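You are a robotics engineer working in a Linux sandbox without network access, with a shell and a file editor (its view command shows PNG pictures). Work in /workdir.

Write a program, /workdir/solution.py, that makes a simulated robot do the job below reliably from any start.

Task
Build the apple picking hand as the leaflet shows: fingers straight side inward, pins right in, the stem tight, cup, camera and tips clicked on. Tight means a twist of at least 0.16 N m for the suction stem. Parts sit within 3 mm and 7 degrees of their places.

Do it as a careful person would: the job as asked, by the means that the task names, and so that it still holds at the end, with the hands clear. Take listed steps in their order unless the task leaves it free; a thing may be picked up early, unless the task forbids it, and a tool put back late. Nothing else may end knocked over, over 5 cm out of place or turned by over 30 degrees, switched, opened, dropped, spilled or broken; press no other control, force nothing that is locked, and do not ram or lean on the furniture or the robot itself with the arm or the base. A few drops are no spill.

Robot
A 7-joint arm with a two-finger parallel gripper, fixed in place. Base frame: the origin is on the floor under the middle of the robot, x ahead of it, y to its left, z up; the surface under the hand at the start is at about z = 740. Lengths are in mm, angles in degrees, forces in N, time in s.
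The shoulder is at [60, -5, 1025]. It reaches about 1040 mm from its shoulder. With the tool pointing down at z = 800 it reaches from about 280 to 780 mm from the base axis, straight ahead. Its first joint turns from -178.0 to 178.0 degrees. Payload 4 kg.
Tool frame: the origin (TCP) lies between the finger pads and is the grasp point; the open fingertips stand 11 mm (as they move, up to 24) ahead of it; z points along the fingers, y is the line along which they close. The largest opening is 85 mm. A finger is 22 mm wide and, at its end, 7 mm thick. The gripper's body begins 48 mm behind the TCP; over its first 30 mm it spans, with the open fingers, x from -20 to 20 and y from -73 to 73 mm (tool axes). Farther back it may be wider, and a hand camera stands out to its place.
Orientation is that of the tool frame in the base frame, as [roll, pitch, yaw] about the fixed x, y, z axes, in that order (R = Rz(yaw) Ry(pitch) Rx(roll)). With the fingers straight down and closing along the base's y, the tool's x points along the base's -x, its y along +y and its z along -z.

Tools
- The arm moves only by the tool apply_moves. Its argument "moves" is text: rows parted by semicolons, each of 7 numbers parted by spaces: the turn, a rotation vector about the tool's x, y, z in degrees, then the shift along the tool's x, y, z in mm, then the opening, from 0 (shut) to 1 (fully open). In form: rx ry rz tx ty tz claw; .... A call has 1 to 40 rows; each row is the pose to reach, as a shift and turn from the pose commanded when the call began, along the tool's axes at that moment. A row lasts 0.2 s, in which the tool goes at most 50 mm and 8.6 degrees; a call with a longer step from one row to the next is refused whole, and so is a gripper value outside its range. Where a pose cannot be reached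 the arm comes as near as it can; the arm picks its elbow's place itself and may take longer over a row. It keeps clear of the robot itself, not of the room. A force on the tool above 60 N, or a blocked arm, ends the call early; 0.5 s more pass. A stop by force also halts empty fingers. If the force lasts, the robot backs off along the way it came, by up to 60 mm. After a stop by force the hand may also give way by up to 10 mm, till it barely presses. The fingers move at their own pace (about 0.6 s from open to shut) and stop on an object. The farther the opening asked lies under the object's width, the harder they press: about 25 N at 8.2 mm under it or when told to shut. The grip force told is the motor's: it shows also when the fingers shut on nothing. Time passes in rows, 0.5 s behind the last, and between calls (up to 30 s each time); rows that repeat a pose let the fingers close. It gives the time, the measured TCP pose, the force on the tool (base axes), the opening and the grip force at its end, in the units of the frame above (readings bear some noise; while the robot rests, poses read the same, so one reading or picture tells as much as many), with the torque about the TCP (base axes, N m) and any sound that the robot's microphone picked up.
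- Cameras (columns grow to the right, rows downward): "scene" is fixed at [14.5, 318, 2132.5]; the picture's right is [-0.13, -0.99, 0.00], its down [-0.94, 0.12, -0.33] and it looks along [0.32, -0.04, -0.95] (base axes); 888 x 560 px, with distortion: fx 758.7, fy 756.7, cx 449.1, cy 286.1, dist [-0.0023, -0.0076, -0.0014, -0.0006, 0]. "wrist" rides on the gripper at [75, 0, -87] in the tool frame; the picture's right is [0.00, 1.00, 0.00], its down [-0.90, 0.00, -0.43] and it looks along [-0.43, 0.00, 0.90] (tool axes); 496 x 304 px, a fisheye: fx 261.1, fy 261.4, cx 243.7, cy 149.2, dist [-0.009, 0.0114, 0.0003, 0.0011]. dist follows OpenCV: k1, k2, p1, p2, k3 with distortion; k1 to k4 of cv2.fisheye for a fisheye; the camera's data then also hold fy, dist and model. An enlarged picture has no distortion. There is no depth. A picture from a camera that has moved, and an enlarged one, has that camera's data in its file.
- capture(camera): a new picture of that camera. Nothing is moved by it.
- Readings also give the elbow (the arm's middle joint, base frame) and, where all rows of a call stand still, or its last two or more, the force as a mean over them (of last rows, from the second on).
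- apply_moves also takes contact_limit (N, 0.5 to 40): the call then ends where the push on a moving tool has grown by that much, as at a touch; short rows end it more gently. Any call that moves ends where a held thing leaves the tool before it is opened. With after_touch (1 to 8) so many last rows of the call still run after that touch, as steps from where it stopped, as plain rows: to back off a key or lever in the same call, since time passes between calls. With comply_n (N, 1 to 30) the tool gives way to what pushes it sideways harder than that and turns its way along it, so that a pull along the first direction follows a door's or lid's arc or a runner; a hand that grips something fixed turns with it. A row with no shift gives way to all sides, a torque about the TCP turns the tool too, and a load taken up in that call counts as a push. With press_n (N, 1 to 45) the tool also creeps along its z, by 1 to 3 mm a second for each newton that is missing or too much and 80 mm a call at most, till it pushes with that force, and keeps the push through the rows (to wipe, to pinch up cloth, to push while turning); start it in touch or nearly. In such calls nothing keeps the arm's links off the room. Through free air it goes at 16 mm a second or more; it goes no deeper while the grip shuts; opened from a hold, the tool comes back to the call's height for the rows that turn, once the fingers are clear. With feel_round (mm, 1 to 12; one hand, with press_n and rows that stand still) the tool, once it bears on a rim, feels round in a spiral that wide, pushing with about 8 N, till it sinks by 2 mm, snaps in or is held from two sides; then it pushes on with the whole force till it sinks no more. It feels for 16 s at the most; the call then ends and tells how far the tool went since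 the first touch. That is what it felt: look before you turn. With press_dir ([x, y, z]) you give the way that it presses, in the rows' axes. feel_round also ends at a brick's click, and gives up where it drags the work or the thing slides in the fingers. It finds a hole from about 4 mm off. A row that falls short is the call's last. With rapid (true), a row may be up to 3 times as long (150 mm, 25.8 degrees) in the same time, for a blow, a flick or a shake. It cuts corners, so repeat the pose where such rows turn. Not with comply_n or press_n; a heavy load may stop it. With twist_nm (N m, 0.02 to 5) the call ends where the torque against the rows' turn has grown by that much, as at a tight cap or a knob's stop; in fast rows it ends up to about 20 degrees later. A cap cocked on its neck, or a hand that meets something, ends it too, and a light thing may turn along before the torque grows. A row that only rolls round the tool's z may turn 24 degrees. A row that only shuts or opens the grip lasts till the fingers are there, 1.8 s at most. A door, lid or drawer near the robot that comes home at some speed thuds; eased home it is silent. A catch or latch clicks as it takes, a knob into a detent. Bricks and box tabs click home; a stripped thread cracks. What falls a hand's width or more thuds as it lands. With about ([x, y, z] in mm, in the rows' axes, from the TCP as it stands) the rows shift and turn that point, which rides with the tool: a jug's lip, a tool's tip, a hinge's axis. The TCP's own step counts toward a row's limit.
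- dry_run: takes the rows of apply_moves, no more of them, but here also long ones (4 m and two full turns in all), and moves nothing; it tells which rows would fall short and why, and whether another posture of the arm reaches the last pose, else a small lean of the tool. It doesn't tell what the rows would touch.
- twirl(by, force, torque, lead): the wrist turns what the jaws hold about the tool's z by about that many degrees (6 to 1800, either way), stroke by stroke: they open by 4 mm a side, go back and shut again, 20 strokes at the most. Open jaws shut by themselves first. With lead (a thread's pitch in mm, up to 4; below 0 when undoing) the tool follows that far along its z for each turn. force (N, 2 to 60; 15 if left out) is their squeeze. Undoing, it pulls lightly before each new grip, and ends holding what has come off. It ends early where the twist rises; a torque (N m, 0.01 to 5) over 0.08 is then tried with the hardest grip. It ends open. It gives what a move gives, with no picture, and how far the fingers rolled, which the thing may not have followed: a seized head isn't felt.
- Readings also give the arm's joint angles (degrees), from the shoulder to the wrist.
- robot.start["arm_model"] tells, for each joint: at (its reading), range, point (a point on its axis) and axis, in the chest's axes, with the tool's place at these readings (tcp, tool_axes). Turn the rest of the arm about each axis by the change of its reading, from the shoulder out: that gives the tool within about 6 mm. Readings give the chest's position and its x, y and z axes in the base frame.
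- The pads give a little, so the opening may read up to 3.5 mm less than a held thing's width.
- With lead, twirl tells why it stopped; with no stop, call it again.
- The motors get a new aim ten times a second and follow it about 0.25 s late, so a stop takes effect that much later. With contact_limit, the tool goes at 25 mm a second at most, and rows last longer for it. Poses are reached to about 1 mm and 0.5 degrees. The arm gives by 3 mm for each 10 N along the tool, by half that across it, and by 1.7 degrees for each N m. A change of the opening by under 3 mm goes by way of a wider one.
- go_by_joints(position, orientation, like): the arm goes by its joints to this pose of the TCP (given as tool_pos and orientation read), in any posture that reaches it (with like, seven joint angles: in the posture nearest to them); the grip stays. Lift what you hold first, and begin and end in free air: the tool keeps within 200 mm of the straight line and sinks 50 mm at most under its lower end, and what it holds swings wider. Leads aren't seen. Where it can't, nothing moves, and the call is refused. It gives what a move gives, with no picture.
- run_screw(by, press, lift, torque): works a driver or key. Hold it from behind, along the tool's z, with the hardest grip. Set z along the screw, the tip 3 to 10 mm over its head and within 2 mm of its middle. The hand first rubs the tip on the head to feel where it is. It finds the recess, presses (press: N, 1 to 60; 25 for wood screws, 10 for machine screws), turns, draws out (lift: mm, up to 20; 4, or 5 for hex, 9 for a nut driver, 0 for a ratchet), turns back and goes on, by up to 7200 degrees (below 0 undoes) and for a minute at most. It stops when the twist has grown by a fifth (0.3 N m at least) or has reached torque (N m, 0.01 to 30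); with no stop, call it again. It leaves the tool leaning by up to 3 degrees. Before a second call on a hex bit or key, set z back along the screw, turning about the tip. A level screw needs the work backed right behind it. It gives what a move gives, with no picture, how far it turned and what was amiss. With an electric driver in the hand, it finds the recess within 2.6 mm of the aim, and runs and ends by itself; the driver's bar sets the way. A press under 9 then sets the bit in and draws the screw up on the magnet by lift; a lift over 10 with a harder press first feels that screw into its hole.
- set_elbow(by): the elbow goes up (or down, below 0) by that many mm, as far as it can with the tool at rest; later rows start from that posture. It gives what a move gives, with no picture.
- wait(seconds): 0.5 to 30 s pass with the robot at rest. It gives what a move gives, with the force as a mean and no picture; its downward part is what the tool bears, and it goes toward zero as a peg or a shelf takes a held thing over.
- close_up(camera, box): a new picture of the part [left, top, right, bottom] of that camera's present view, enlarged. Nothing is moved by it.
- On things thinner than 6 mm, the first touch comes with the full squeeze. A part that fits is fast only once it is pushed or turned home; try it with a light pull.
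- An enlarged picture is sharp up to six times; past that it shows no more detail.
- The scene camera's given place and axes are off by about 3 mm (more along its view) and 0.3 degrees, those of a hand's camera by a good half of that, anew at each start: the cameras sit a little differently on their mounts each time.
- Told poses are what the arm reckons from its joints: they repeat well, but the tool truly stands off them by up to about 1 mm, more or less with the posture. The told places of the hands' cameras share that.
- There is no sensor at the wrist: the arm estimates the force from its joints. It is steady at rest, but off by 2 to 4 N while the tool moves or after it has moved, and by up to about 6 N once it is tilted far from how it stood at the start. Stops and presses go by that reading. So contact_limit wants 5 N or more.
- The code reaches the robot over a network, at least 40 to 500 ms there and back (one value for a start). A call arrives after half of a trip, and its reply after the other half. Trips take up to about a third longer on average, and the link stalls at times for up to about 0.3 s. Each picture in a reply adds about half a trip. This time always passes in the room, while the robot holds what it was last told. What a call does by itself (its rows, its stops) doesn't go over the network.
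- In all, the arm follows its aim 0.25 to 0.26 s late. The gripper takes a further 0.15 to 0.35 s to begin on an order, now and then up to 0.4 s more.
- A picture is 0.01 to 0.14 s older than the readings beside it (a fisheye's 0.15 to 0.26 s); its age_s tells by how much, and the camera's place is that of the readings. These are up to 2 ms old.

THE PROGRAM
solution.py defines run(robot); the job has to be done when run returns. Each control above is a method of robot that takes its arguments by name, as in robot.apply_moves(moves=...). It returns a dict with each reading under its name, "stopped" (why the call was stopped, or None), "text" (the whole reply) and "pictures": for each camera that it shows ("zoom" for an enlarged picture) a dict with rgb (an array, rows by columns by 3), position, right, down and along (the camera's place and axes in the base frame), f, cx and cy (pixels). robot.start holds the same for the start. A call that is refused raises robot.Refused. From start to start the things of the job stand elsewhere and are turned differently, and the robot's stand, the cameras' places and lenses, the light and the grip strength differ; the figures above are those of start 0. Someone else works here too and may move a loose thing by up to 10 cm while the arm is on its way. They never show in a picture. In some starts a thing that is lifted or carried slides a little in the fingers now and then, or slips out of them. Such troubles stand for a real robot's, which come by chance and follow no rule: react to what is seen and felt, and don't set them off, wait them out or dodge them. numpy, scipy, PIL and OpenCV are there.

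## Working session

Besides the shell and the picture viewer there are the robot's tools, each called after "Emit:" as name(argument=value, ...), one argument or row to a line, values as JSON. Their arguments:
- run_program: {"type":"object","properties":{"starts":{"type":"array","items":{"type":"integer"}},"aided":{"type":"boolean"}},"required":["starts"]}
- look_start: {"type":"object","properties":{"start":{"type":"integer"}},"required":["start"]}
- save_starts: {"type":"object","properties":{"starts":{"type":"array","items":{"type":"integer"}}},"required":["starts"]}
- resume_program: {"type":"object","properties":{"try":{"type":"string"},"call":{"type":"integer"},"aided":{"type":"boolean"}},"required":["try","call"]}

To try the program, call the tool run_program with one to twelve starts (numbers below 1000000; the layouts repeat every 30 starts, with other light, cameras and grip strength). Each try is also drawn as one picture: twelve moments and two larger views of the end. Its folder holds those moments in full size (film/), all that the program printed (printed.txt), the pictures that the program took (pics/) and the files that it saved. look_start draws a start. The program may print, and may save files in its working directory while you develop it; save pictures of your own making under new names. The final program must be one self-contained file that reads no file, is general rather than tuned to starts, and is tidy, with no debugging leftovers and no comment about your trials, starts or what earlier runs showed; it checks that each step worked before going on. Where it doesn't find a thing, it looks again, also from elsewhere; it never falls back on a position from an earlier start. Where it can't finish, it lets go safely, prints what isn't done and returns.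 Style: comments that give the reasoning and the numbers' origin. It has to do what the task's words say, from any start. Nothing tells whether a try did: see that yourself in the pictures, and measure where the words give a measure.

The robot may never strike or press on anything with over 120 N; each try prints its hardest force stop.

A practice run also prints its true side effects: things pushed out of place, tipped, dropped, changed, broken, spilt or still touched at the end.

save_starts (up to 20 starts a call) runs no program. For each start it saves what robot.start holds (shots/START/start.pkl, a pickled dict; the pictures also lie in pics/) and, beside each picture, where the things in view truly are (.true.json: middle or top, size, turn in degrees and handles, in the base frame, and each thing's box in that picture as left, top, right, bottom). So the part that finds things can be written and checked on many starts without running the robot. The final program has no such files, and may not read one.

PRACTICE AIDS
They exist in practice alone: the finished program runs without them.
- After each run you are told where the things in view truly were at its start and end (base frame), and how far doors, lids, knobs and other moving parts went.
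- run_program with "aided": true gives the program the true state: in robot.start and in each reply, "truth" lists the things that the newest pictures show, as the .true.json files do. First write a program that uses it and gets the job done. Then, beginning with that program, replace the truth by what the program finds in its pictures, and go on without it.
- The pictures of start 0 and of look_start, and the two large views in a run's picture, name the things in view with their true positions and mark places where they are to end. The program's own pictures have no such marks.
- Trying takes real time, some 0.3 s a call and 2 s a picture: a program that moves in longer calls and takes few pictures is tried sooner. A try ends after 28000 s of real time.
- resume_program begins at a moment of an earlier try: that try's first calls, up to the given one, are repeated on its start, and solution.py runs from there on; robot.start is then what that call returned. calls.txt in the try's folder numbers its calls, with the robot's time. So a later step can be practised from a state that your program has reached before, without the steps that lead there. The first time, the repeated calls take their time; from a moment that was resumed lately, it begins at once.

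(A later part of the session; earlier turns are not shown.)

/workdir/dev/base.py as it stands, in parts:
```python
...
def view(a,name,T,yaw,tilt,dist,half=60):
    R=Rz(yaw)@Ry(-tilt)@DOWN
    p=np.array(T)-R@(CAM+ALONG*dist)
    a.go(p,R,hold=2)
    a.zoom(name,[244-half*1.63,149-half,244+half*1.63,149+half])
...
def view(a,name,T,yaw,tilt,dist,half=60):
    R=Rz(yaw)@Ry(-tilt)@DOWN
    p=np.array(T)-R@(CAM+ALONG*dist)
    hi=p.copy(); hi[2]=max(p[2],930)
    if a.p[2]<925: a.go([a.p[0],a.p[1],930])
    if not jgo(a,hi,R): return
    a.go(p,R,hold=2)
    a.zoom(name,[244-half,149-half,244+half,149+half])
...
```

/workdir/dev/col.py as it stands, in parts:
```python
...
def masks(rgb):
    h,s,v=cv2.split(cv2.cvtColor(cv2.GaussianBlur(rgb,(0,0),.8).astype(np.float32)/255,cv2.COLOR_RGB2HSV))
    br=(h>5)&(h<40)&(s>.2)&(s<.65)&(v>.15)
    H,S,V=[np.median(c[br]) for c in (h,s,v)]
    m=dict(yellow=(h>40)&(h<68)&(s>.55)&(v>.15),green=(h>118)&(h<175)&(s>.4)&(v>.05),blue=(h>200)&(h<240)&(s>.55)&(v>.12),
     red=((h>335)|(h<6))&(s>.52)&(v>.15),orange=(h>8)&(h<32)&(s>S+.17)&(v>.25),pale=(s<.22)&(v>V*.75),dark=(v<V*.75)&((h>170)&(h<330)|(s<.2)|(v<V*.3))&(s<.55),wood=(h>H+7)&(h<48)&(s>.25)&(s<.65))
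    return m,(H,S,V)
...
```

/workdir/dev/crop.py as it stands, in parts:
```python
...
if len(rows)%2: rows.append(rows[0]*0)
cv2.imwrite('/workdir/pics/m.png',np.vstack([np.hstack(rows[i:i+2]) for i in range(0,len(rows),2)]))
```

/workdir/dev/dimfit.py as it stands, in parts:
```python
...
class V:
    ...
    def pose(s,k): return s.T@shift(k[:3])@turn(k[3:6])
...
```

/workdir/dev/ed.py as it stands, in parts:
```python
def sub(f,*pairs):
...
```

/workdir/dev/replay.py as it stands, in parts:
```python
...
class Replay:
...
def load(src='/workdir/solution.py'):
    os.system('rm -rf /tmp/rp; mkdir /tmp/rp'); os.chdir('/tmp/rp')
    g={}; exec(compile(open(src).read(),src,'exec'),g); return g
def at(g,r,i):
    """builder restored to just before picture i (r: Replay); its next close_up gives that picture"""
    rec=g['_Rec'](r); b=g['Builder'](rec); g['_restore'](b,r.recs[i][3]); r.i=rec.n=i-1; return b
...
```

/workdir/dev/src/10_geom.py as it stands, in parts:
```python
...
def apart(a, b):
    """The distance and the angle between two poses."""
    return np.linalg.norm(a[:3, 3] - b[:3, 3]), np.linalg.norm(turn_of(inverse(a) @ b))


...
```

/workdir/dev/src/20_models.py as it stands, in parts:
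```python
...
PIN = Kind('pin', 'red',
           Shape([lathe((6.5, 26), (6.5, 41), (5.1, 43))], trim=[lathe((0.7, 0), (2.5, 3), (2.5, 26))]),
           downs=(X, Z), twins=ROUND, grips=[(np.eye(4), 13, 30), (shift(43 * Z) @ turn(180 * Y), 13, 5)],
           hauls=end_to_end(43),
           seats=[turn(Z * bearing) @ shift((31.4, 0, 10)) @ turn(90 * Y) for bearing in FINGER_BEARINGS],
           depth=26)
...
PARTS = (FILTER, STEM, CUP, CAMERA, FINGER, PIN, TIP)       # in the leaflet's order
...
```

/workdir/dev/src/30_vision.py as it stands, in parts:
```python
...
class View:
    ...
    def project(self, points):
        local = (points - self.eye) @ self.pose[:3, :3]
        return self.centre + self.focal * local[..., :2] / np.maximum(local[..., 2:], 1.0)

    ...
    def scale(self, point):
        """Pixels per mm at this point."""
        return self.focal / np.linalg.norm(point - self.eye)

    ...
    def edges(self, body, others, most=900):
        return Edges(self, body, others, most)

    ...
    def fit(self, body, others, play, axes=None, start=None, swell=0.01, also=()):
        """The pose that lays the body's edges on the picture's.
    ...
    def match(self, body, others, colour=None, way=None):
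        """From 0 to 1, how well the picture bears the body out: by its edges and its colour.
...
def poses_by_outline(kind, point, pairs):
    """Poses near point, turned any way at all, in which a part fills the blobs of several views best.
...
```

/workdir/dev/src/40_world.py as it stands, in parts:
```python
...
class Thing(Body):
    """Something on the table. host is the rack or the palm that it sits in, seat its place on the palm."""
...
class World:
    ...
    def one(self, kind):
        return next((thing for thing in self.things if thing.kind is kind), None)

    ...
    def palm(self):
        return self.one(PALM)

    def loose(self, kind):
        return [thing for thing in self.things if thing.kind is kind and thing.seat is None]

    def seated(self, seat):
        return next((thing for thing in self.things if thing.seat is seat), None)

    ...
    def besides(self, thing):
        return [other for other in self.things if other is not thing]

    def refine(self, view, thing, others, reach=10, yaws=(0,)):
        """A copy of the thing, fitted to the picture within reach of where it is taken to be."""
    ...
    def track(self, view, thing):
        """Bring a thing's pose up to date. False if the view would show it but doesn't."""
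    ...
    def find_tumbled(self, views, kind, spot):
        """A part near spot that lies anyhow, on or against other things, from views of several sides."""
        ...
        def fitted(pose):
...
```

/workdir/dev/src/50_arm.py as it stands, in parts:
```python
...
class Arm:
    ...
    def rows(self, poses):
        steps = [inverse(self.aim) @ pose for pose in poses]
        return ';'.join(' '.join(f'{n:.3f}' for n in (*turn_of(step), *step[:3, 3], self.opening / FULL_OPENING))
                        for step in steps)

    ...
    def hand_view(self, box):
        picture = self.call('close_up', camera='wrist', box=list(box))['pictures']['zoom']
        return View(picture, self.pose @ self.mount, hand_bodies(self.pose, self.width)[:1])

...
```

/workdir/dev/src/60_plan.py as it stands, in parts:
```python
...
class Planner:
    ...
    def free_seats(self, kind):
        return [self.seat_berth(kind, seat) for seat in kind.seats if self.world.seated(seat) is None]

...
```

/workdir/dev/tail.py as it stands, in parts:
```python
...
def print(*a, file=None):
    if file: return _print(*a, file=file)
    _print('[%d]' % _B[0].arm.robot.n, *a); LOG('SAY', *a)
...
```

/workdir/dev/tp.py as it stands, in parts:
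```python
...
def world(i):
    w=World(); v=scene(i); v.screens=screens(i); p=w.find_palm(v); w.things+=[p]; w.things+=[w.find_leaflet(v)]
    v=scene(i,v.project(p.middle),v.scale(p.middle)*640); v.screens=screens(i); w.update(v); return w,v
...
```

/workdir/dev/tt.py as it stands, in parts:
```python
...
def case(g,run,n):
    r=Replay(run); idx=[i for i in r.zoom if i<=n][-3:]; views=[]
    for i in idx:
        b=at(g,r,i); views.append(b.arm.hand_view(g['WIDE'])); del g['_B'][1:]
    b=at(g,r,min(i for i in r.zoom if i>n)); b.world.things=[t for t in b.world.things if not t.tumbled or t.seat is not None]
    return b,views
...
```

```bash
cd /workdir/dev; sed -n 291,560p src/70_task.py; cat build.sh; cat x_drop.py; cat tt.py; cat tn.py; cat th.py; cat replay.py; cat ed.py
```

```text
            length, angle = apart(pads, body.pose @ inverse(taken.pose) @ pads)
            return sum(view.match(body, others, kind.hue, way) for way in (None, tool[:3, 0])) - (length + angle) / 70

        def slips():
            for angle, reach in itertools.product(range(-30, 31, 3), (1.6, 14)):
                # A tapered part may lie flat on either pad, which leans it by 2 degrees.
                poses = [pads @ turn((lean, angle, 0)) @ inverse(pads) @ taken.pose for lean in (0, -2, 2)]
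                start = view.sweep(kind.shape, poses, grid(reach, 0.8, tool[:3, 0], tool[:3, 2]), others, kind.hue)
                yield fitted((2, 0.3, 3, 1.5, 15, 0.7), start)

        part = fitted((0.4, 0.3, 0.3, 0.7, 1.5, 0.7))
        if view.match(part, others, kind.hue, tool[:3, 0]) < 0.8:
            slid = max(slips(), key=merit)
            part = slid if merit(slid) > merit(part) + 0.08 else part
        self.grasp = self.grasp._replace(hold=inverse(tool) @ part.pose)
        return part

    # ---- putting it in ----

    def sight_fingers(self, view):
        """A finger can lean by a degree or two in its socket."""
        for seat in FINGER.seats:
            finger = self.world.seated(seat)
            if finger and len(view.edges(finger, self.world.besides(finger)).points) > 100:
                finger.pose = view.fit(finger, self.world.besides(finger), (0.2, 0.2, 0.1, 0.7, 0.7, 0.7),
                                       finger.pose @ shift(10 * Z), swell=2)

    def line_up(self):
        """Bring the held part before its berth, judging both by the same picture."""
        visit = self.planner.put(self.kind, self.grasp, self.goal)
        back = 60 if self.kind is FINGER else 10        # any lower, and the cup would hide a finger's foot
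        for _ in range(4):
            hold, tool = self.grasp.hold, visit.tool
            self.travel(within_reach(shift(visit.exit[-1] + back * unit(visit.exit[-1])) @ tool))
            self.check_grip()
            view = self.arm.hand_view(WIDE if self.kind is PIN else NEAR)
            view.screens.append(self.sight_held(view))
            self.world.sight_palm(view)
            if self.kind is TIP:
                self.sight_fingers(view)
            visit = self.planner.put(self.kind, self.grasp, self.goal)
            length, angle = apart(tool, visit.tool)
            if length < 8 and angle < 3 and apart(hold, self.grasp.hold)[0] < 1.5:
                break
        self.travel(shift(visit.exit[-1]) @ visit.tool)
        return visit

    def insert(self, visit):
        """Slide the held part into its seat or slot. Gives how far it then stands proud, by the arm's pose."""
        arm, kind, axis = self.arm, self.kind, unit(visit.exit[0])
        depth = kind.depth if visit.berth.seat is not None else visit.berth.host.kind.depth
        # The stem goes no farther than the start of its thread.
        home = shift(axis * (6 if kind is STEM else 0)) @ visit.tool
        arm.go(shift(axis * (depth + 2)) @ visit.tool, step=4, contact_limit=TOUCH + 2)
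        arm.sounds.clear()
        arm.follow(between(arm.aim, home, 2.5), contact_limit=TOUCH)
        self.check_grip()
        # A part that is held by its very end would spring out under the full force; a shove can follow.
        force = 5 if kind is STEM or visit.berth.seat is None else PRESS if self.grasp.cost < 3 else TOUCH
        proud = (arm.press(-axis, force) - home)[:3, 3] @ axis
        if proud > 3 and not self.clicked():
            proud = (arm.press(-axis, max(force, 9), feel_round=3) - home)[:3, 3] @ axis
        return 0.0 if self.clicked() else proud

    def clicked(self):
        return any('snap' in sound or 'click' in sound for sound in self.arm.sounds)

    def let_go(self, opening):
        self.arm.grip(opening)
        self.grasp = None
        self.arm.go(self.arm.aim @ shift(-STAND_OFF * Z), step=12)

    def put(self):
        """Put the held part into a seat, or else down where it can be taken better."""
        arm, kind = self.arm, self.kind
        visit = self.line_up()
        berth = visit.berth
        with self.venture():
            if berth.host is None:
                for offset in reversed(visit.exit[:-1]):
                    arm.go(shift(offset) @ visit.tool, step=6)
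                if arm.follow(between(arm.aim, visit.tool, 3), contact_limit=TOUCH):
                    arm.follow([arm.pose])
            elif self.insert(visit) > 4:
                raise Trouble(f'the {kind.name} did not go in')
        self.let_go(visit.opening)
        part = Thing(kind, berth.pose, berth.pose[2, 3] - self.world.table, berth.host)
        if berth.host is None:
            part.height -= part.heights.min() - self.world.table
        part.seat, part.score, part.fast = berth.seat, 1.0, berth.seat is not None and kind is not STEM and self.clicked()
        self.world.things.append(part)

    # ---- making sure ----

    def vantages(self, part):
        """Tool poses from which to look at a seated part, each from a new side, the best first.

        A good one shows its outer end, and from enough to the side to tell how far out that is.
        """
        world, here, axis = self.world, self.arm.pose, part.pose[:3, 2]
        end = place(part.pose, ring(4, part.shape.corners[:, 2].max() - 3, sides=8))
        tools = [within_reach(upright_tool(end.mean(axis=0) + 30 * axis + Z * up, roll))
                 for up in (40, 90, 140) for roll in range(-135, 136, 45)]
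        tools = [here] + [tool for tool in tools if self.planner.clear(hand_bodies(tool, self.arm.width), world.things, 10)]

        def eye(tool):
            return (tool @ self.arm.mount)[:3, 3]

        def cost(tool):
            hidden = np.any([other.hides(end, eye(tool), grow=0) for other in world.besides(part)], axis=0)
            return 2 * hidden.mean() + (angle_between(eye(tool) - end[0], axis) < 16) + sum(apart(here, tool)) / 500

        while tools:
            best = min(tools, key=cost)
            yield best
            tools = [tool for tool in tools if np.linalg.norm((eye(tool) - eye(best))[:2]) > 50]

    def inspect(self, part):
        """Measure a part at its seat. Gives how far it stands proud, and how far it leans."""
        kind, others = part.kind, self.world.besides(part)
        aside = 1.5 if kind in (FILTER, TIP) else 0.15      # its play across the seat
        for tool in itertools.islice(self.vantages(part), 3):
            if tool is not self.arm.pose:
                self.travel(tool)
            view = self.arm.hand_view(NEAR)
            self.world.sight_palm(view)
            home = Body(kind.shape, self.planner.seat_pose(kind, part.seat))
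            across, abreast, axis = home.pose[:3, :3].T
            fits = []
            for outs in (np.arange(-1, 2, 0.7), np.arange(2, kind.depth + 1, 0.7)):
                start = view.sweep(kind.shape, [shift(axis * out) @ home.pose for out in outs],
                                   grid(1.6, 0.4, across, abreast), others, kind.hue)
                fits.append(view.fit(home, others, (aside, aside, 5, 1.5, 1.5, 1.5), home.pose, start, swell=2))
            scores = [np.mean([view.match(Body(kind.shape, pose), others, hue) for hue in (None, kind.hue)]) for pose in fits]
            if max(scores) > 0.45:
                part.pose = fits[np.argmax(scores)]
                return (part.pose - home.pose)[:3, 3] @ axis, angle_between(part.pose[:3, 2], axis)
        self.world.things.remove(part)
        raise Trouble(f'the {kind.name} is not on its seat')

    def reach_for(self, part, grasps):
        """Bring the hand to its stand-off at a seated part, for the first of these grasps that has room."""
        berth = self.planner.berth_of(part)
        for margin, grasp in itertools.product(MARGINS, grasps):
            visit = self.planner.visit(part.kind, grasp, self.planner.options(part.kind, grasp, [berth]),
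                                       self.world.besides(part), margin)
            if visit:
                self.arm.grip(visit.opening if grasp.width else 0)
                self.travel(visit.tool @ shift(-STAND_OFF * Z))
                self.arm.go(visit.tool, step=5, contact_limit=TOUCH + 2)
                return visit
        raise Trouble(f'the hand has no room at the {part.kind.name}')

    def shove(self, part):
        """Push a part home with the shut fingers: their ends for most, their side for a pin."""
        top, axis, end = part.shape.corners[:, 2].max() + 4, part.pose[:3, 2], fingertip(0)
        if part.kind is PIN:
            holds = [frame(Y, side * X, (-side * (11 + top), 0, end - 7)) for side in (1, -1)]
        else:
            holds = [frame(Y, -Z, (0, 0, end + top))]
        visit = self.reach_for(part, [Grasp(hold, 0, 0) for hold in holds])
        self.arm.follow(between(self.arm.aim, shift(-axis * (part.kind.depth + 4)) @ visit.tool, 2.5),
                        contact_limit=TOUCH)
        self.arm.press(-axis, SHOVE)
        # After so hard a push the aim can lie 10 mm deeper than reckoned.
        self.arm.go(shift(12 * axis) @ visit.tool, step=6)
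        self.arm.go(self.arm.aim @ shift(-STAND_OFF * Z))
        self.arm.grip(40)

    def screw(self, stem, way):
        """Turn the stem down (way 1) until the twist reaches TIGHT, or off again (-1). True if it is tight."""
        arm = self.arm
        seat = self.planner.seat_pose(STEM, stem.seat)
        stem.pose = shift(Z * (stem.pose - seat)[2, 3]) @ seat
        visit = self.reach_for(stem, grasps_of(STEM)[:1])
        arm.grip(0)
        arm.press(-Z, 5)
        for _ in range(2):      # the thread has four turns
            stopped = arm.call('twirl', by=1080 * way, force=15, torque=TIGHT if way > 0 else 2 * TIGHT,
                               lead=PITCH * way)['stopped']
            if stopped:
                break
        arm.aim, arm.opening = arm.pose, arm.width
        self.let_go(visit.opening)
        return way > 0 and bool(stopped) and 'torque' in stopped

    def secure(self, part):
        """Check that a part is home, and see to it if it isn't."""
        kind = part.kind
        for last in (False, False, True):
            proud, lean = self.inspect(part)
            # A picture from above tells a finger's height only to 4 mm; its pin is the better gauge.
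            allowed = 4.5 if kind is FINGER else 2.8 if part.fast or last else HOME
            if (part.fast or kind in (FILTER, FINGER, PIN)) and lean < ASKEW and proud < allowed:
                part.pose, part.checked, self.wary = part.pose @ shift(-proud * Z), True, False
                return
            if last:
                break
            if kind is STEM:
                part.fast = self.screw(part, 1)
            else:
                with contextlib.suppress(Trouble):
                    self.shove(part)
                    part.fast = kind is not PIN       # at home under twice the force of a click
        if kind is PIN:
            raise Failure(f'a pin sticks {proud:.1f} mm short of home')
        if kind is STEM:
            self.screw(part, -1)
        self.world.things.remove(part)
        raise Trouble(f'the {kind.name} stands {proud:.1f} mm proud and leans by {lean:.0f} degrees')

    def fit_all(self, kind):
        """Fill the seats of this kind, always taking the step that the state of things calls for."""
        misses = 0
        for _ in range(20 + 15 * len(kind.seats)):      # three steps a part if all goes well
            unchecked = [part for part in self.world.things if part.seat is not None and not part.checked]
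            try:
                self.check_grip()
                if self.grasp:
                    self.goal = None if misses > 2 else self.goal       # a new grasp may do better
                    misses += 1
                    self.put()
                elif unchecked:
                    self.secure(unchecked[0])
                elif self.planner.free_seats(kind):
                    part, misses = self.locate(kind), 0
                    if part.seat is None:
                        self.take(part)
                else:
                    return
            except Trouble as trouble:
                print(f'Trying again, since {trouble}.')
                self.wary = True
        raise Failure(f'the {kind.name} could not be fitted')

    def build(self):
        self.survey()
        for kind in PARTS:
            self.fit_all(kind)
            self.done.append(kind)

    def withdraw(self):
        """Put down what is still in the hand, and take the hand clear."""
        with contextlib.suppress(Trouble):
            self.check_grip()
            if self.grasp:
                self.goal = None
                self.put()
        with contextlib.suppress(Trouble):
            if self.grasp:      # with no better place, it is set on whatever is under it
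                down = shift(Z * (self.world.table + 20 - self.arm.pose[2, 3])) @ self.arm.aim
                self.arm.follow(between(self.arm.aim, down, 5), contact_limit=TOUCH)
                self.let_go(self.grasp.width + 8)
            self.hover(self.arm.pose[:3, 3], 280)


def run(robot):
    builder = Builder(robot)
    try:
        builder.build()
        print('The hand is built.')
    except (Trouble, Failure) as reason:
        print(f'Gave up, since {reason}. Not done:', ', '.join(kind.name for kind in PARTS if kind not in builder.done))
    builder.withdraw()
#!/bin/bash
cd /workdir/dev
if [ "$1" = final ]; then cat src/*.py > ../solution.py; else cat src/*.py tail.py $1 > ../solution.py; fi
python3 -c "import ast;ast.parse(open('../solution.py').read())" && wc -l ../solution.py

# dev: let go of parts on the way, to practise the recovery
_P = 0.4
_rng = None; _had = set(); _open = []
_travel = Builder.travel
def _travel2(s, goal):
    global _rng
    if _rng is None: _rng = np.random.default_rng(int(abs(s.arm.mount[0, 3]) * 1e4) + int(abs(s.whole_scene.eye[0]) * 100))
    if s.grasp:
        key = (s.kind.name, len(s.planner.free_seats(s.kind)))
        if key not in _had:
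            _had.add(key)
            if _rng.random() < _P:
                way = s.planner.route(goal, s.arm.width, [Body(s.kind.shape, s.grasp.hold)])
                k = int(_rng.integers(0, len(way)))
                if k > 8: s.arm.move(way[:k - 6]); way = way[k - 6:]; k = 6
                way = (way + [way[-1]] * 8)[:k + 8]
                _open[:] = [k, (s.grasp.width + 14) / 85]
                LOG('FAULT', s.kind.name, np.round(way[k][:3, 3]))
                s.arm.move(way); s.arm.grip(0); s.check_grip()
    _travel(s, goal)
Builder.travel = _travel2
_rows = Arm.rows
def _rows2(s, poses):
    r = _rows(s, poses).split(';')
    if _open:
        k, w = _open; _open.clear()
        for n in range(k, min(k + 4, len(r))): r[n] = r[n].rsplit(' ', 1)[0] + ' %.3f' % w
    return ';'.join(r)
Arm.rows = _rows2
_fa = Builder.fit_all
def _fa2(s, kind):
    if kind is TIP and s.planner.free_seats(FINGER) or kind is CUP and s.planner.free_seats(STEM): return
    try: _fa(s, kind)
    except Failure as e: _print('[%d] FAILED' % s.arm.robot.n, e); LOG('SAY FAILED', e); s.withdraw()
Builder.fit_all = _fa2
def print(*a, file=None):
    if file: return _print(*a, file=file)
    LOG('SAY', *a)
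import sys,time,numpy as np
from replay import *
def case(g,run,n):
    r=Replay(run); idx=[i for i in r.zoom if i<=n][-3:]; views=[]
    for i in idx:
        b=at(g,r,i); views.append(b.arm.hand_view(g['WIDE'])); del g['_B'][1:]
    b=at(g,r,min(i for i in r.zoom if i>n)); b.world.things=[t for t in b.world.things if not t.tumbled or t.seat is not None]
    return b,views
CASES=[('017_start60',340,'FINGER',(515,423,812)),('017_start62',285,'FINGER',(584,411,768)),('017_start62',450,'FINGER',(550,525,763)),
('017_start63',854,'FINGER',(510,439,758)),('017_start67',715,'FINGER',(665,220,762)),('017_start64',122,'CAMERA',(773,-35,756)),
('017_start62',624,'PIN',(622,145,759)),('017_start61',272,'FINGER',(630,245,810)),('017_start61',292,'FINGER',(630,245,810)),
('017_start63',176,'FILTER',(560,234,798)),('017_start65',45,'FILTER',(547,93,804)),('017_start66',180,'STEM',(528,64,759)),('017_start66',381,'CAMERA',(597,167,822)),('017_start61',115,'CUP',(659,112,763))]
if __name__=='__main__':
    g=load(); import os,shutil
    for k in map(int,sys.argv[1:]) if sys.argv[1:] else range(len(CASES)):
        run,n,kind,true=CASES[k]; b,views=case(g,run,n); t=time.time()
        p=b.world.find_tumbled(views,g[kind],np.array([true[0]+15,true[1]-10,760.]))
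        print(k,run,kind,p and ('%.2f'%p.score,(p.middle-true).round(),p.pose[:3,2]),'%.0fs'%(time.time()-t),flush=True)
        for j in range(3): shutil.copy('v%03d_tum%d.jpg'%(g['_B'][0].arm.robot.n,j),'/workdir/pics/t%d_%d.jpg'%(k,j))
from tt import *
g=load()
for run,n,kind in [('017_start66',589,'PIN'),('017_start62',90,'FILTER'),('017_start62',628,'PIN'),('017_start60',28,'FILTER'),('017_start63',368,'FILTER'),('017_start65',55,'FILTER')]:
    r=Replay(run); b=at(g,r,min(i for i in r.zoom if i>=n)); del g['_B'][1:]; t=time.time()
    part=[p for p in b.world.loose(g[kind]) if p.host is None][0]
    try: p=b.planner.rake(part); print(run,kind,part.middle.round(),g['_tl'](p[0]),p[1],end='')
    except g['Trouble']: print(run,kind,part.middle.round(),part.pose[:3,2],'NO ROOM',end='')
    print(' %.0fs'%(time.time()-t),flush=True)
"""offline check of sight_held on recorded views: compares with colour mask"""
import sys,glob,re,os,numpy as np,cv2,multiprocessing as mp
os.environ['OMP_NUM_THREADS']='1'
sys.path.insert(0,'/workdir/dev'); import replay as R
def one(d):
    os.makedirs('/tmp/rq/%d'%os.getpid(),exist_ok=True); os.chdir('/tmp/rq/%d'%os.getpid())
    g={}; exec(compile(open('/workdir/solution.py').read(),'s','exec'),g); r=R.Replay(d.split('/')[-1]); out=[]
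    for f in sorted(glob.glob(d+'/v*_held.jpg')):
        i=int(re.search(r'v(\d+)_held',f)[1]); b=R.at(g,r,i); h0=b.grasp.hold; del g["_B"][1:]
        v=b.arm.hand_view(g['NEAR']); p=b.sight_held(v); k=b.kind
        e=v.edges(p,[]); gaps,found=e.gaps(3); w=e.normals[:,1]**2*e.border
        col=(e.bounds(v.masks[k.colour],e.pixels)*found*(abs(gaps)<1.5)*w).sum()/(w.sum()+1e-9)
        out.append((d.split('/')[-1],i,k.name,col,(b.grasp.hold-h0)[:3,3],g['turn_of'](b.grasp.hold@g['inverse'](h0))[1]))
        im=v.rgb.copy(); q=np.round(e.pixels).astype(int); im[q[:,1],q[:,0]]=(0,255,0)
        cv2.imwrite('/tmp/rq/%s_%d.png'%(d.split('/')[-1],i),im[100:420,130:370,::-1])
    return out
if __name__=='__main__':
    os.system('rm -rf /tmp/rq; mkdir /tmp/rq'); np.set_printoptions(precision=1,suppress=True)
    ds=sorted(sum((glob.glob('/workdir/runs/%s*'%p) for p in sys.argv[1:]),[]))
    res=sum(mp.Pool(2,maxtasksperchild=1).map(one,ds,chunksize=1),[])
    import pickle; old={}
    if os.path.exists('/tmp/th.pkl'): old={x[:2]:x for x in pickle.load(open('/tmp/th.pkl','rb'))}
    pickle.dump(res,open('/tmp/th.pkl','wb'))
    for k in sorted({x[2] for x in res}):
        a=[x for x in res if x[2]==k]; print(k,len(a),np.round(np.percentile([x[3] for x in a],[0,10,50]),2).tolist(),[(x[0][4:],x[1],round(float(x[3]),2)) for x in sorted(a,key=lambda x:x[3])[:3]])
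    for x in res:
        if x[:2] in old and np.abs(old[x[:2]][4]-x[4]).max()>0.8: print('CHG',*x[:3],'%.2f->%.2f'%(old[x[:2]][3],x[3]),old[x[:2]][4],'%.0f'%old[x[:2]][5],x[4],'%.0f'%x[5])
"""python3 replay.py RUN [N]: replays a recorded try offline up to call N, in /tmp/rp"""
import sys,os,pickle,glob,numpy as np
from PIL import Image
class End(BaseException): pass
class Replay:
    replay=True
    class Refused(Exception): pass
    def __init__(s,run,upto=10**9):
        s.d=sorted(glob.glob('/workdir/runs/*'+run))[-1]
        s.recs=[]; f=open(s.d+'/rec.pkl','rb')
        while True:
            try: s.recs.append(pickle.load(f))
            except Exception: break
        s.zoom=dict(zip([i for i,r in enumerate(s.recs) if r[0]=='close_up'],sorted(glob.glob(s.d+'/pics/*_zoom.png'),key=lambda f:int(os.path.basename(f).split('_')[0]))))
        s.i=0; s.upto=upto; s.start=s.get(0)
    def get(s,i):
        r=s.recs[i][2]
        if isinstance(r,str): raise s.Refused(r)
        for c,p in r['pictures'].items():
            f=s.zoom[i] if c=='zoom' else s.d+'/pics/%03d_%s.png'%(i,c)
            if os.path.exists(f): p['rgb']=np.array(Image.open(f).convert('RGB'))
        return r
    def __getattr__(s,name):
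        def call(**k):
            s.i+=1
            if s.i>s.upto or s.i>=len(s.recs): raise End('end %d'%s.i)
            if s.recs[s.i][0]!=name: raise End('diverged at %d: %s vs recorded %s'%(s.i,name,s.recs[s.i][0]))
            return s.get(s.i)
        return call
def play(run,upto=10**9,src='/workdir/solution.py',hook=None):
    os.system('rm -rf /tmp/rp; mkdir /tmp/rp'); os.chdir('/tmp/rp')
    g={}; exec(compile(open(src).read(),src,'exec'),g); r=Replay(run,upto)
    if hook: hook(g)
    try: g['run'](r)
    except End as e: print(e)
    return g,g['_B'][0],r
def load(src='/workdir/solution.py'):
    os.system('rm -rf /tmp/rp; mkdir /tmp/rp'); os.chdir('/tmp/rp')
    g={}; exec(compile(open(src).read(),src,'exec'),g); return g
def at(g,r,i):
    """builder restored to just before picture i (r: Replay); its next close_up gives that picture"""
    rec=g['_Rec'](r); b=g['Builder'](rec); g['_restore'](b,r.recs[i][3]); r.i=rec.n=i-1; return b
if __name__=='__main__': play(sys.argv[1],*map(int,sys.argv[2:3]))
def sub(f,*pairs):
    f='/workdir/dev/src/'+[x for x in __import__('os').listdir('/workdir/dev/src') if x.startswith(str(f))][0]; s=open(f).read()
    for p in pairs:
        if len(p)==2:
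            assert s.count(p[0])==1,(s.count(p[0]),p[0]); s=s.replace(*p)
        else:
            assert s.count(p[0])==1,(s.count(p[0]),p[0]); a=s.index(p[0]); b=s.index(p[1],a) if p[1] else len(s); s=s[:a]+p[2]+s[b:]
    open(f,'w').write(s)
```

```bash
cd /workdir/dev; cp -r src src_018; cat tail.py | head -150; cat lg.sh; ls /workdir/runs | tail -30; df -h /workdir | tail -1
```

```text
# ---- dev harness ----
import pickle as _pk, time as _time, traceback as _tb
np.set_printoptions(suppress=True, linewidth=200, precision=2)
def _pv(T): return np.r_[T[:3,3], turn_of(T)].round(2)
_B = []; _MAX = 1500
def LOG(*a):
    with open('log.txt', 'a') as f: print(*a, file=f)
def _bare(r):
    d = dict(r); d['pictures'] = {c: {a: b for a, b in p.items() if a != 'rgb'} for c, p in (r.get('pictures') or {}).items()}
    return d
_K = {k.name: k for k in (*PARTS, PALM, LEAFLET, HOLDER, FINGER_RACK, PIN_RACK)}
def _snap(b):
    w = b.world
    def ix(t): return next((n for n, o in enumerate(w.things) if o is t), None)
    def sx(k, seat): return next((n for n, o in enumerate(k.seats) if o is seat), None)
    return dict(things=[(t.kind.name, t.pose, t.height, ix(t.host), sx(t.kind, t.seat), t.score, t.scale) for t in w.things], flags=[(t.tumbled, t.fast, t.checked) for t in w.things], ups=[t.up for t in w.things],
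                w={a: getattr(w, a) for a in ('table', 'vacated', 'anchor')}, err=b.scene_error,
                arm={a: getattr(b.arm, a) for a in ('mount', 'aim', 'opening', 'tare', 'pose', 'width', 'joints', 'elbow', 'force')},
                kind=b.kind and b.kind.name, grasp=b.grasp and tuple(b.grasp), goal=b.goal and b.kind and sx(b.kind, b.goal.seat))
def _restore(b, d):
    w = b.world; w.__dict__.update(d['w']); b.arm.__dict__.update(d['arm']); b.scene_error = d['err']
    w.things = [Thing(_K[t[0]], t[1], t[2]) for t in d['things']]
    for t, (_, _, _, host, seat, t.score, t.scale) in zip(w.things, d['things']):
        t.host = None if host is None else w.things[host]; t.seat = None if seat is None else t.kind.seats[seat]
    for n, t in enumerate(w.things): t.tumbled, t.fast, t.checked = d['flags'][n] if 'flags' in d else (False, t.seat is not None, t.seat is not None)
    for t, up in zip(w.things, d.get('ups', ())): t.up = up
    b.kind = d['kind'] and _K[d['kind']]; b.grasp = d['grasp'] and Grasp(*d['grasp'])
    if b.grasp and d['goal'] is not None: b.goal = b.planner.seat_berth(b.kind, b.kind.seats[d['goal']])
class _Rec:
    def __init__(s, robot):
        s._r = robot; s.start = robot.start; s.Refused = robot.Refused; s.n = 0; s.t = 0
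        s.f = None if type(robot).__name__ == 'Replay' else open('rec.pkl', 'wb')
        s.dump(('start', {}, _bare(robot.start)))
    def dump(s, x):
        if s.f: _pk.dump(x, s.f); s.f.flush()
    def __getattr__(s, name):
        def call(**k):
            s.n += 1
            if s.n > _MAX: raise SystemError('too many calls')
            try: r = getattr(s._r, name)(**k)
            except s.Refused as e:
                s.dump((name, k, str(e))); LOG(s.n, 'REFUSED', name, e); raise
            s.dump((name, {a: b for a, b in k.items() if a != 'moves'}, _bare(r), _snap(_B[0]) if name == 'close_up' else None))
            if 'time_s' not in r:
                LOG(' ', s.n, name, k); return r
            s.t = r['time_s']
            kk = {a: (b.count(';') + 1 if a == 'moves' else b) for a, b in k.items() if a not in ('press_dir', 'position', 'orientation', 'like')}
            LOG(' ', s.n, name[:5], kk, 't', r['time_s'], r['tool_pos'], 'F', r['ft_force'], 'w', '%s/%.0f' % (r['grip_width'], r['finger_force']), 'q', np.round(r['joint angles']).astype(int), r.get('heard') or '', r.get('fingers rolled') or '', r['stopped'] or '')
            return r
        return call
def _draw(view, bodies, name):
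    im = view.rgb.copy(); sc = view.screens
    for b in bodies:
        view.screens = [s for s in sc if s is not b]
        e = view.edges(b, [o for o in bodies if o is not b], 2000); p = np.round(e.pixels).astype(int)
        im[p[:, 1], p[:, 0]] = (0, 255, 0) if getattr(b, 'score', 1) >= SURE else (255, 0, 255)
    view.screens = sc
    cv2.imwrite('v%03d_%s.jpg' % (_B[0].arm.robot.n, name), im[..., ::-1], [cv2.IMWRITE_JPEG_QUALITY, 92])
_LOGF = 'log.txt'
def _wrap(cls, name, after):
    f = getattr(cls, name)
    def g(self, *a, **k):
        pre = getattr(self, 'grasp', None)
        r = f(self, *a, **k); after(self, r, pre, *a); return r
    setattr(cls, name, g)
_wrap(Builder, '__init__', lambda s, r, p, *a: _B.insert(0, s))
def _upd(s, r, p, view):
    LOG('UPDATE', ' '.join('%s:%.2f%s' % (t.kind.name[-4:], t.score, '' if t.upright or t.host else 'L') for t in s.things if t.view is view), '| n', len(s.things)); _draw(view, s.things, 'look')
_wrap(World, 'update', _upd)
_wrap(World, 'sight_palm', lambda s, r, p, v: LOG('PALM', r, _pv(s.palm.pose), 'seen %.2f match %.2f' % (v.edges(s.palm, s.besides(s.palm)).share_seen, v.match(s.palm, s.besides(s.palm)))))
_ref = World.refine
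def _refine(s, view, thing, others, reach=10, **k):
    r = _ref(s, view, thing, others, reach, **k)
    if reach > 30: LOG('DRAW', _pv(inverse(thing.pose) @ r.pose)[[0, 1, 5]], '%.2f' % r.score)
    return r
World.refine = _refine
_wrap(Arm, 'calibrate_camera', lambda s, r, p: LOG('CALIB', r, _pv(s.mount)))
_wrap(Arm, 'hand_view', lambda s, r, p, *a: setattr(s, 'last_view', r))
def _tl(T): return 'tilt %d roll %d' % (angle_between(T[:3, 2], -Z), roll_of(T))
_wrap(Planner, 'plan', lambda s, r, p, part: r and LOG('PLAN', part.kind.name, _pv(r.part.pose), _tl(r.visit.tool), 'cost %.1f %.1f' % (r.grasp.cost, r.visit.cost), 'open', r.visit.opening, 'hold', _pv(r.grasp.hold), 'to', r.goal.host and r.goal.host.kind.name))
_wrap(Planner, 'rake', lambda s, r, p, part: LOG('RAKE', part.kind.name, part.middle.round(), _tl(r[0]), r[1].round()))
def _held(s, r, p, view):
    pads = shift(Z * (fingertip(p.width) - 8))
    LOG('HELD', s.kind.name, 'moved', _pv(inverse(pads) @ s.grasp.hold @ inverse(p.hold) @ pads), 'foot', (s.grasp.hold - p.hold)[:3, 3], 'match %.2f' % view.match(r, []))
_wrap(Builder, 'sight_held', _held)
def _put(s, r, p, kind, grasp, goal):
    LOG('PUT', kind.name, _tl(r.tool), 'at', _pv(r.tool)[:3], 'open', r.opening, r.berth.host and r.berth.host.kind.name)
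    v = s.arm.last_view
    if len(v.screens) > 1 and not hasattr(v, 'drawn'): v.drawn = 1; _draw(v, s.world.things + v.screens[1:], 'held')
_wrap(Planner, 'put', _put)
_wrap(Builder, 'insert', lambda s, r, p, v: LOG('INSERT', s.kind.name, np.round(r, 2), s.arm.sounds))
_insp = Builder.inspect
def _inspect(s, part, *a, **k):
    r = None
    try: r = _insp(s, part, *a, **k); return r
    finally:
        v = s.arm.last_view
        LOG('INSPECT', part.kind.name, r and np.round(r, 2), 'match %.2f' % v.match(part, s.world.besides(part))); _draw(v, s.world.besides(part) + [part], 'insp')
Builder.inspect = _inspect
def _tum(s, r, p, views, kind, spot):
    LOG('TUMBLED', kind.name, np.round(spot), r and ('%.2f' % r.score, np.round(r.middle, 1), 'axis', r.pose[:3, 2], 'low %.1f' % (r.heights.min() - s.table), r.seat is not None))
    for n, v in enumerate(views): _draw(v, s.things, 'tum%d' % n)
_wrap(World, 'find_tumbled', _tum)
_print = print
def print(*a, file=None):
    if file: return _print(*a, file=file)
    _print('[%d]' % _B[0].arm.robot.n, *a); LOG('SAY', *a)
_run = run
def run(robot):
    t = _time.time(); r = _Rec(robot)
    try: _run(r)
    except Exception: LOG(_tb.format_exc()); raise
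    print('calls', r.n, 'sim', r.t, 'real', round(_time.time() - t))
#!/bin/bash
# lg.sh RUN FROM TO : log lines between calls ; lg.sh RUN : summary
d=$(ls -d /workdir/runs/*$1 | tail -1)
if [ -z "$2" ]; then awk -v P="${P:-TUMBLED|FAULT|DRAW|INSERT|SAY|RAKE}" '/^  /{n=$1} $0 ~ "^(" P ")" {if ($0==last) c++; else {if (c) print "   x" c+1; c=0; print n, $0}; last=$0}' $d/log.txt | tr -s ' ' | sed "s/Trying again, since //; s/array//g; s/[',()]//g" | cut -c1-130
else awk -v a=$2 -v b=$3 '/^  /{n=$1} n>=a&&n<=b' $d/log.txt | tr -s ' ' | sed "s/'//g; s/apply {moves: /mv{/; s/contact_limit/cl/; s/stopped in row \([0-9]*\): the force on the tool changed.*/CONTACT \1/; s/close_up {camera: \([a-z]*\), box: \[\([0-9]*\).*/pic \1 \2/; s/,//g; s/ q \[[^]]*\]//" | cut -c1-${W:-190}; fi
015_start7
015_start9
016_start31
016_start32
016_start33
016_start34
016_start35
016_start36
016_start37
016_start38
016_start39
016_start40
016_start41
016_start43
017_start60
017_start61
017_start62
017_start63
017_start64
017_start65
017_start66
017_start67
018_start60
018_start62
018_start63
018_start66
018_start68
018_start69
018_start70
018_start71
/dev/vda        252G  4.5G   77G   6% /
```

```bash
cd /workdir/dev; cat > t5.py <<'E'
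from replay import *
import time
g=load(); r=Replay('018_start62'); b=at(g,r,220); v=b.arm.hand_view(g['WIDE']); w=b.world
for t in w.loose(g['FINGER']):
    others=[o for o in w.besides(t) if o.score>=0.6 or o.kind not in g['PARTS']]
    print('was',g['_pv'](t.pose),t.score, 'seen',v.edges(t,others).share_seen, 'slot', min((g['apart'](t.host.pose@s,t.pose) for s in t.host.kind.slots),key=sum) if t.host else None)
    for reach in (0.1,1.5,3,10):
        t0=time.time(); f=w.refine(v,t,others,reach=reach,yaws=(0,-3,3)); print(reach,g['_pv'](f.pose),'%.2f'%f.score,'%.2fs'%(time.time()-t0))
E
python3 t5.py
```

```text
was [601.86 531.67 751.23  -0.09   0.16 -92.  ] 0.8797540407328435 seen 1.0 slot (np.float64(0.25606852921574375), np.float64(0.6953489769483427))
0.1 [602.43 531.33 751.18  -0.12  -0.05 -91.37] 0.94 0.04s
1.5 [602.43 531.33 751.18  -0.12  -0.05 -91.38] 0.93 0.03s
3 [602.43 531.33 751.18  -0.12  -0.05 -91.38] 0.93 0.03s
10 [602.43 531.33 751.18  -0.12  -0.05 -91.38] 0.93 0.06s
was [600.57 481.64 751.22  -0.19   0.17 -91.32] 0.9348484167573133 seen 0.8664495114006515 slot (np.float64(0.1539990566132981), np.float64(0.22471910961851663))
0.1 [601.63 485.67 751.51   1.95   1.75 -91.41] 0.69 0.03s
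1.5 [601.85 485.66 751.55   2.02   1.67 -91.99] 0.67 0.03s
3 [601.85 485.66 751.55   2.02   1.67 -91.99] 0.67 0.04s
10 [601.85 485.66 751.55   2.02   1.67 -91.99] 0.67 0.06s
```

```bash
cd /workdir/dev; cat >> t5.py <<'E'
import cv2
t=w.loose(g['FINGER'])[1]; others=w.besides(t)
print('unfitted',v.match(t,others,'blue'), v.eye, v.scale(t.middle))
ims=[]
for pose in (t.pose,f.pose):
    e=v.edges(g['Body'](t.shape,pose),others,2000); c=v.project(t.middle).astype(int)
    im=cv2.resize(v.rgb,None,fx=4,fy=4,interpolation=cv2.INTER_CUBIC); q=np.round(e.pixels*4+1.5).astype(int)
    for p in q: cv2.circle(im,tuple(map(int,p)),1,(0,255,0),-1)
    ims.append(im[max(0,c[1]*4-300):c[1]*4+300,c[0]*4-250:c[0]*4+250])
cv2.imwrite('/workdir/pics/m.png',np.hstack(ims)[...,::-1])
for play in ((3,3,.3,1.5,1.5,4),(1,1,.3,.5,.5,2),(3,3,.3,.3,.3,2),(3,3,.3,.1,.1,2)):
    for axes in (None,t.pose@g['shift']((0,0,8))):
        p=v.fit(t,others,play,axes); print(play,axes is None,g['_pv'](p),'%.2f'%v.match(g['Body'](t.shape,p),others,'blue'))
E
python3 t5.py | tail -9
```

```text
unfitted 0.7506641417586281 [603.54 521.82 994.76] 1.8818920104875416
(3, 3, 0.3, 1.5, 1.5, 4) True [600.92 485.66 751.49   1.6    2.08 -91.43] 0.68
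(3, 3, 0.3, 1.5, 1.5, 4) False [600.87 485.59 751.19   1.57   2.1  -91.49] 0.68
(1, 1, 0.3, 0.5, 0.5, 2) True [601.13 482.14 751.22   0.11   0.36 -91.5 ] 0.87
(1, 1, 0.3, 0.5, 0.5, 2) False [601.09 482.08 751.18   0.07   0.35 -91.48] 0.87
(3, 3, 0.3, 0.3, 0.3, 2) True [601.13 481.96 751.22   0.02   0.27 -91.43] 0.86
(3, 3, 0.3, 0.3, 0.3, 2) False [601.13 481.96 751.19   0.02   0.26 -91.41] 0.87
(3, 3, 0.3, 0.1, 0.1, 2) True [601.04 481.66 751.2   -0.17   0.17 -91.53] 0.87
(3, 3, 0.3, 0.1, 0.1, 2) False [601.04 481.66 751.19  -0.17   0.17 -91.51] 0.87
```

View /workdir/pics/m.png

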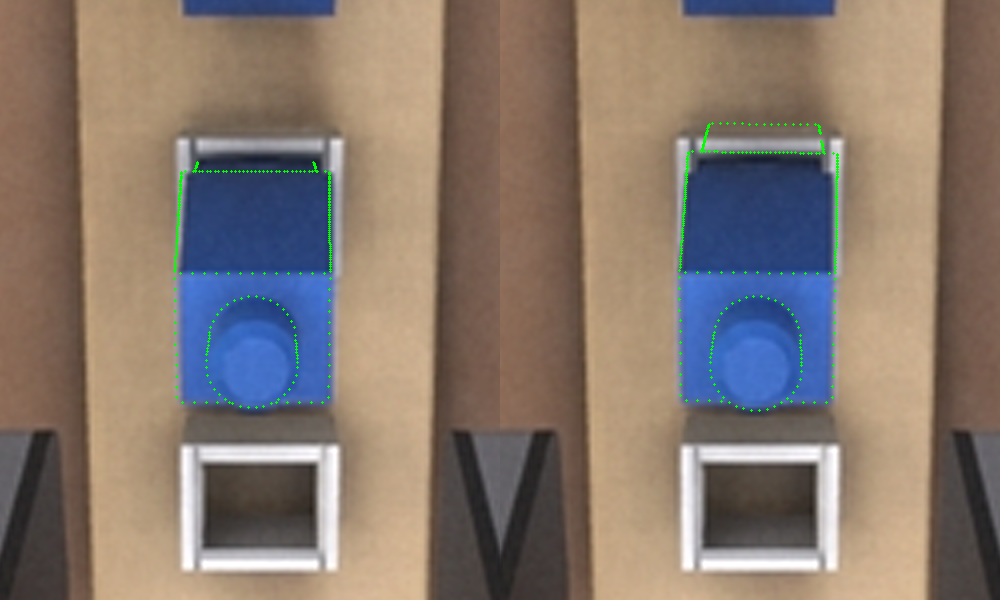

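```bash
cd /workdir/dev; cat > e1.py <<'E'
from ed import sub
sub(40,
("""        steady = thing.upright if thing.host is None else kind is PIN
""","""    def track(self""","""        # Seen end on, a tilt is hard to tell from a shift, so the fit is also tried without one.
        steady = thing.upright if thing.host is None else kind is PIN
        fits = []
        for tilt_play in (0.1,) if steady else (0.1, 1.5):
            found = Thing(kind, pose, thing.height, thing.host)
            found.pose = view.fit(found, others, (3, 3, 0.3, tilt_play, tilt_play, 4))
            found.score = view.match(found, others, kind.colour if kind in PARTS else None)
            found.view, found.scale = view, scale
            fits.append(found)
        return max(fits, key=lambda found: found.score)

"""),
("""        found = [fitted(pose) for point, pairs in meetings[:4]
                 for pose in poses_by_outline(kind, point, pairs)]
""","""        starts = [pose for point, pairs in meetings[:4] for pose in poses_by_outline(kind, point, pairs)]
        # It may also have fallen straight into a seat, where little of it shows.
        starts += [self.palm.pose @ seat for seat in self.free_seats(kind)]
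        found = map(fitted, starts)
"""),
("""            for seat in kind.seats:
                if self.seated(seat) is None and any(np.all(np.less(apart(self.palm.pose @ seat @ twin, pose), (3, 10)))
                                                     for twin in kind.twins):
""","""            for seat in self.free_seats(kind):
                if any(np.less(apart(self.palm.pose @ seat @ twin, pose), (3, 10)).all() for twin in kind.twins):
"""),
("""    def missing(self""","""    def free_seats(self, kind):
        return [seat for seat in kind.seats if self.seated(seat) is None]

    def missing(self"""),
("""                for _ in kind.seats:
                    count""","""                for _ in self.free_seats(kind):
                    count"""),
)
sub(60,("for seat in kind.seats if self.world.seated(seat) is None]","for seat in self.world.free_seats(kind)]"))
E
python3 e1.py; ./build.sh; cat > t6.py <<'E'
from tt import *
g=load()
for run,n in (('018_start71',35),('018_start63',35)):
    b,views=case(g,run,n); t=time.time(); w=b.world
    p=w.find_tumbled(views,g['FILTER'],w.palm.middle)
    print(run,p and (p.score,p.middle-w.palm.pose[:3,3],p.seat is not None),'%.0fs'%(time.time()-t))
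    home=g['Thing'](g['FILTER'],w.palm.pose@g['FILTER'].seats[0],0)
    others=[t for t in w.things if t.kind is not g['FILTER']]
    for _ in range(2): home.pose=views[0].fit(home,others,(3,3,3,15,15,15),also=views[1:])
    print([[round(v.match(home,others,c),2) for c in (None,'pale','cream')] for v in views],[v.edges(home,others).share_seen for v in views],g['_pv'](g['inverse'](w.palm.pose)@home.pose))
E
python3 t6.py
```

```text
2140 ../solution.py
018_start71 None 0s
[[np.float64(0.89), np.float64(0.0), np.float64(0.16)], [np.float64(0.75), np.float64(0.0), np.float64(0.14)], [np.float64(0.75), np.float64(0.0), np.float64(0.32)]] [np.float64(0.47368421052631576), np.float64(0.47368421052631576), np.float64(0.47368421052631576)] [-1.83  3.47 18.04  9.23  4.98 -5.3 ]
018_start63 (np.float64(0.6710546315789474), array([ 17.35,  51.87, -17.34]), False) 3s
[[np.float64(0.52), np.float64(0.0), np.float64(0.0)], [np.float64(0.74), np.float64(0.0), np.float64(0.0)], [np.float64(0.5), np.float64(0.0), np.float64(0.0)]] [np.float64(0.35526315789473684), np.float64(0.4605263157894737), np.float64(0.47368421052631576)] [  4.29  -3.27  12.95 -10.42 -11.37  -1.83]
```

```bash
cd /workdir/dev; cat > t7.py <<'E'
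from tt import *
import cv2
g=load(); rows=[]
for run,n in (('018_start71',35),('018_start63',35)):
    b,views=case(g,run,n); w=b.world
    home=g['Thing'](g['FILTER'],w.palm.pose@g['FILTER'].seats[0],0); ims=[]
    others=[t for t in w.things if t.kind is not g['FILTER']]
    for v in views:
        print([round(v.match(home,others,c),2) for c in (None,'pale','cream')])
        e=v.edges(home,others,2000); c=v.project(home.middle).astype(int)
        im=cv2.resize(v.rgb,None,fx=3,fy=3,interpolation=cv2.INTER_CUBIC); q=np.round(e.pixels*3+1).astype(int)
        for p in q: cv2.circle(im,tuple(map(int,p)),1,(0,255,0),-1)
        im=cv2.copyMakeBorder(im,200,200,200,200,0); c=c*3+200
        ims.append(im[c[1]-150:c[1]+150,c[0]-150:c[0]+150])
    rows.append(np.hstack(ims))
cv2.imwrite('/workdir/pics/m.png',np.vstack(rows)[...,::-1])
E
python3 t7.py; P="FAULT|SAY|TUMBLED|INSPECT" ./lg.sh 018_start71 | head -12
```

```text
[np.float64(0.81), np.float64(0.0), np.float64(0.0)]
[np.float64(0.67), np.float64(0.0), np.float64(0.19)]
[np.float64(0.43), np.float64(0.0), np.float64(0.31)]
[np.float64(0.35), np.float64(0.0), np.float64(0.0)]
[np.float64(0.32), np.float64(0.0), np.float64(0.0)]
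[np.float64(0.27), np.float64(0.0), np.float64(0.0)]
17 FAULT air filter [600. 210. 902.]
20 SAY the air filter slipped out of the fingers.
35 TUMBLED air filter [600. 210. 782.] None
45 TUMBLED air filter [636. 451. 753.] None
53 TUMBLED air filter [638. 14. 761.] None
61 TUMBLED air filter [ 601. -119. 751.] None
72 TUMBLED air filter [770. 391. 759.] None
99 TUMBLED air filter [790. 397. 759.] None
105 SAY FAILED no air filter was found
114 TUMBLED suction stem [464. 108. 757.] 0.69 [463.7 108.3 757.4] axis [-0. -0. 1.] low 0.0 False
133 INSPECT suction stem [6.79 0.63] match 0.98
144 INSPECT suction stem [1.03 0.7 ] match 0.96
```

View /workdir/pics/m.png

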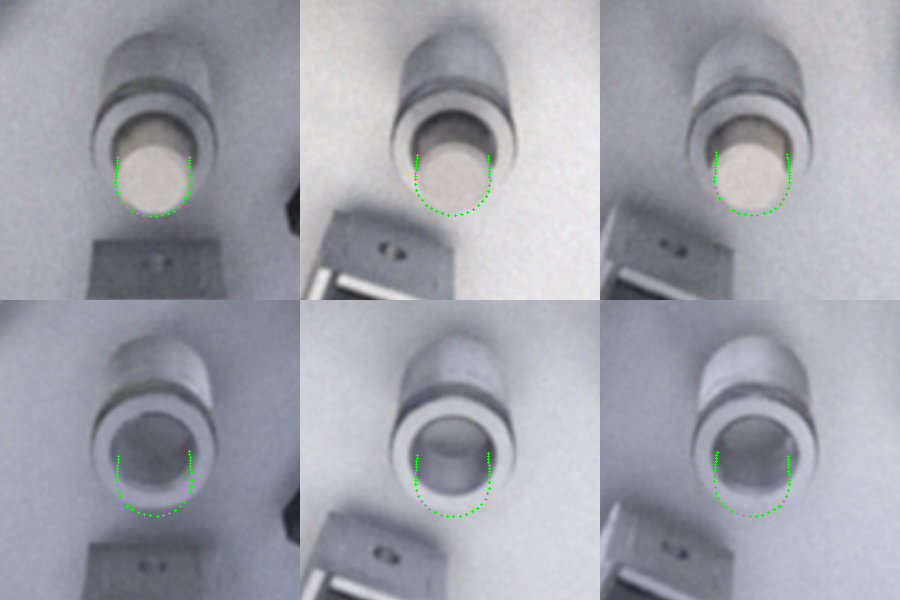

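```bash
cd /workdir/dev; cat > t8.py <<'E'
from tt import *
import cv2
g=load(); rows=[]
for run,n in (('018_start71',35),('018_start63',35)):
    b,views=case(g,run,n); w=b.world
    home=g['Thing'](g['FILTER'],w.palm.pose@g['FILTER'].seats[0],0); ims=[]
    for v in views:
        c=v.project(g['place'](home.pose,(0,0,26))).astype(int)
        s=v.smooth/255; warm=(s[...,0]+.02)/(s[...,2]+.02); med=np.median(warm[v.masks['pale']])
        print((warm[c[1]-4:c[1]+5,c[0]-4:c[0]+5].mean()/med).round(3), (warm[c[1]+16:c[1]+20,c[0]-4:c[0]+5].mean()/med).round(3))
        im=np.clip((warm/med-0.95)*255/0.2,0,255).astype(np.uint8); im=np.dstack([im,im,np.where(v.masks['cream'],0,im)])
        im=cv2.resize(im,None,fx=3,fy=3,interpolation=cv2.INTER_NEAREST)
        im=cv2.copyMakeBorder(im,200,200,200,200,0); c=c*3+200
        ims.append(im[c[1]-150:c[1]+150,c[0]-150:c[0]+150])
    rows.append(np.hstack(ims))
cv2.imwrite('/workdir/pics/m.png',np.vstack(rows)[...,::-1])
E
python3 t8.py; grep -h "INSPECT air" /workdir/runs/01[5-8]*/log.txt | awk '{print $NF}' | sort | tr '\n' ' '
```

```text
0.986 0.865
1.034 0.976
1.033 0.941
0.953 0.953
0.948 0.998
0.937 0.969
0.51 0.54 0.54 0.56 0.56 0.59 0.65 0.68 0.68 0.68 0.68 0.69 0.70 0.70 0.72 0.73 0.73 0.74 0.76 0.76 0.76 0.77 0.78 0.78 0.82 0.85 0.86 0.86 0.90 0.97 0.97 
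```

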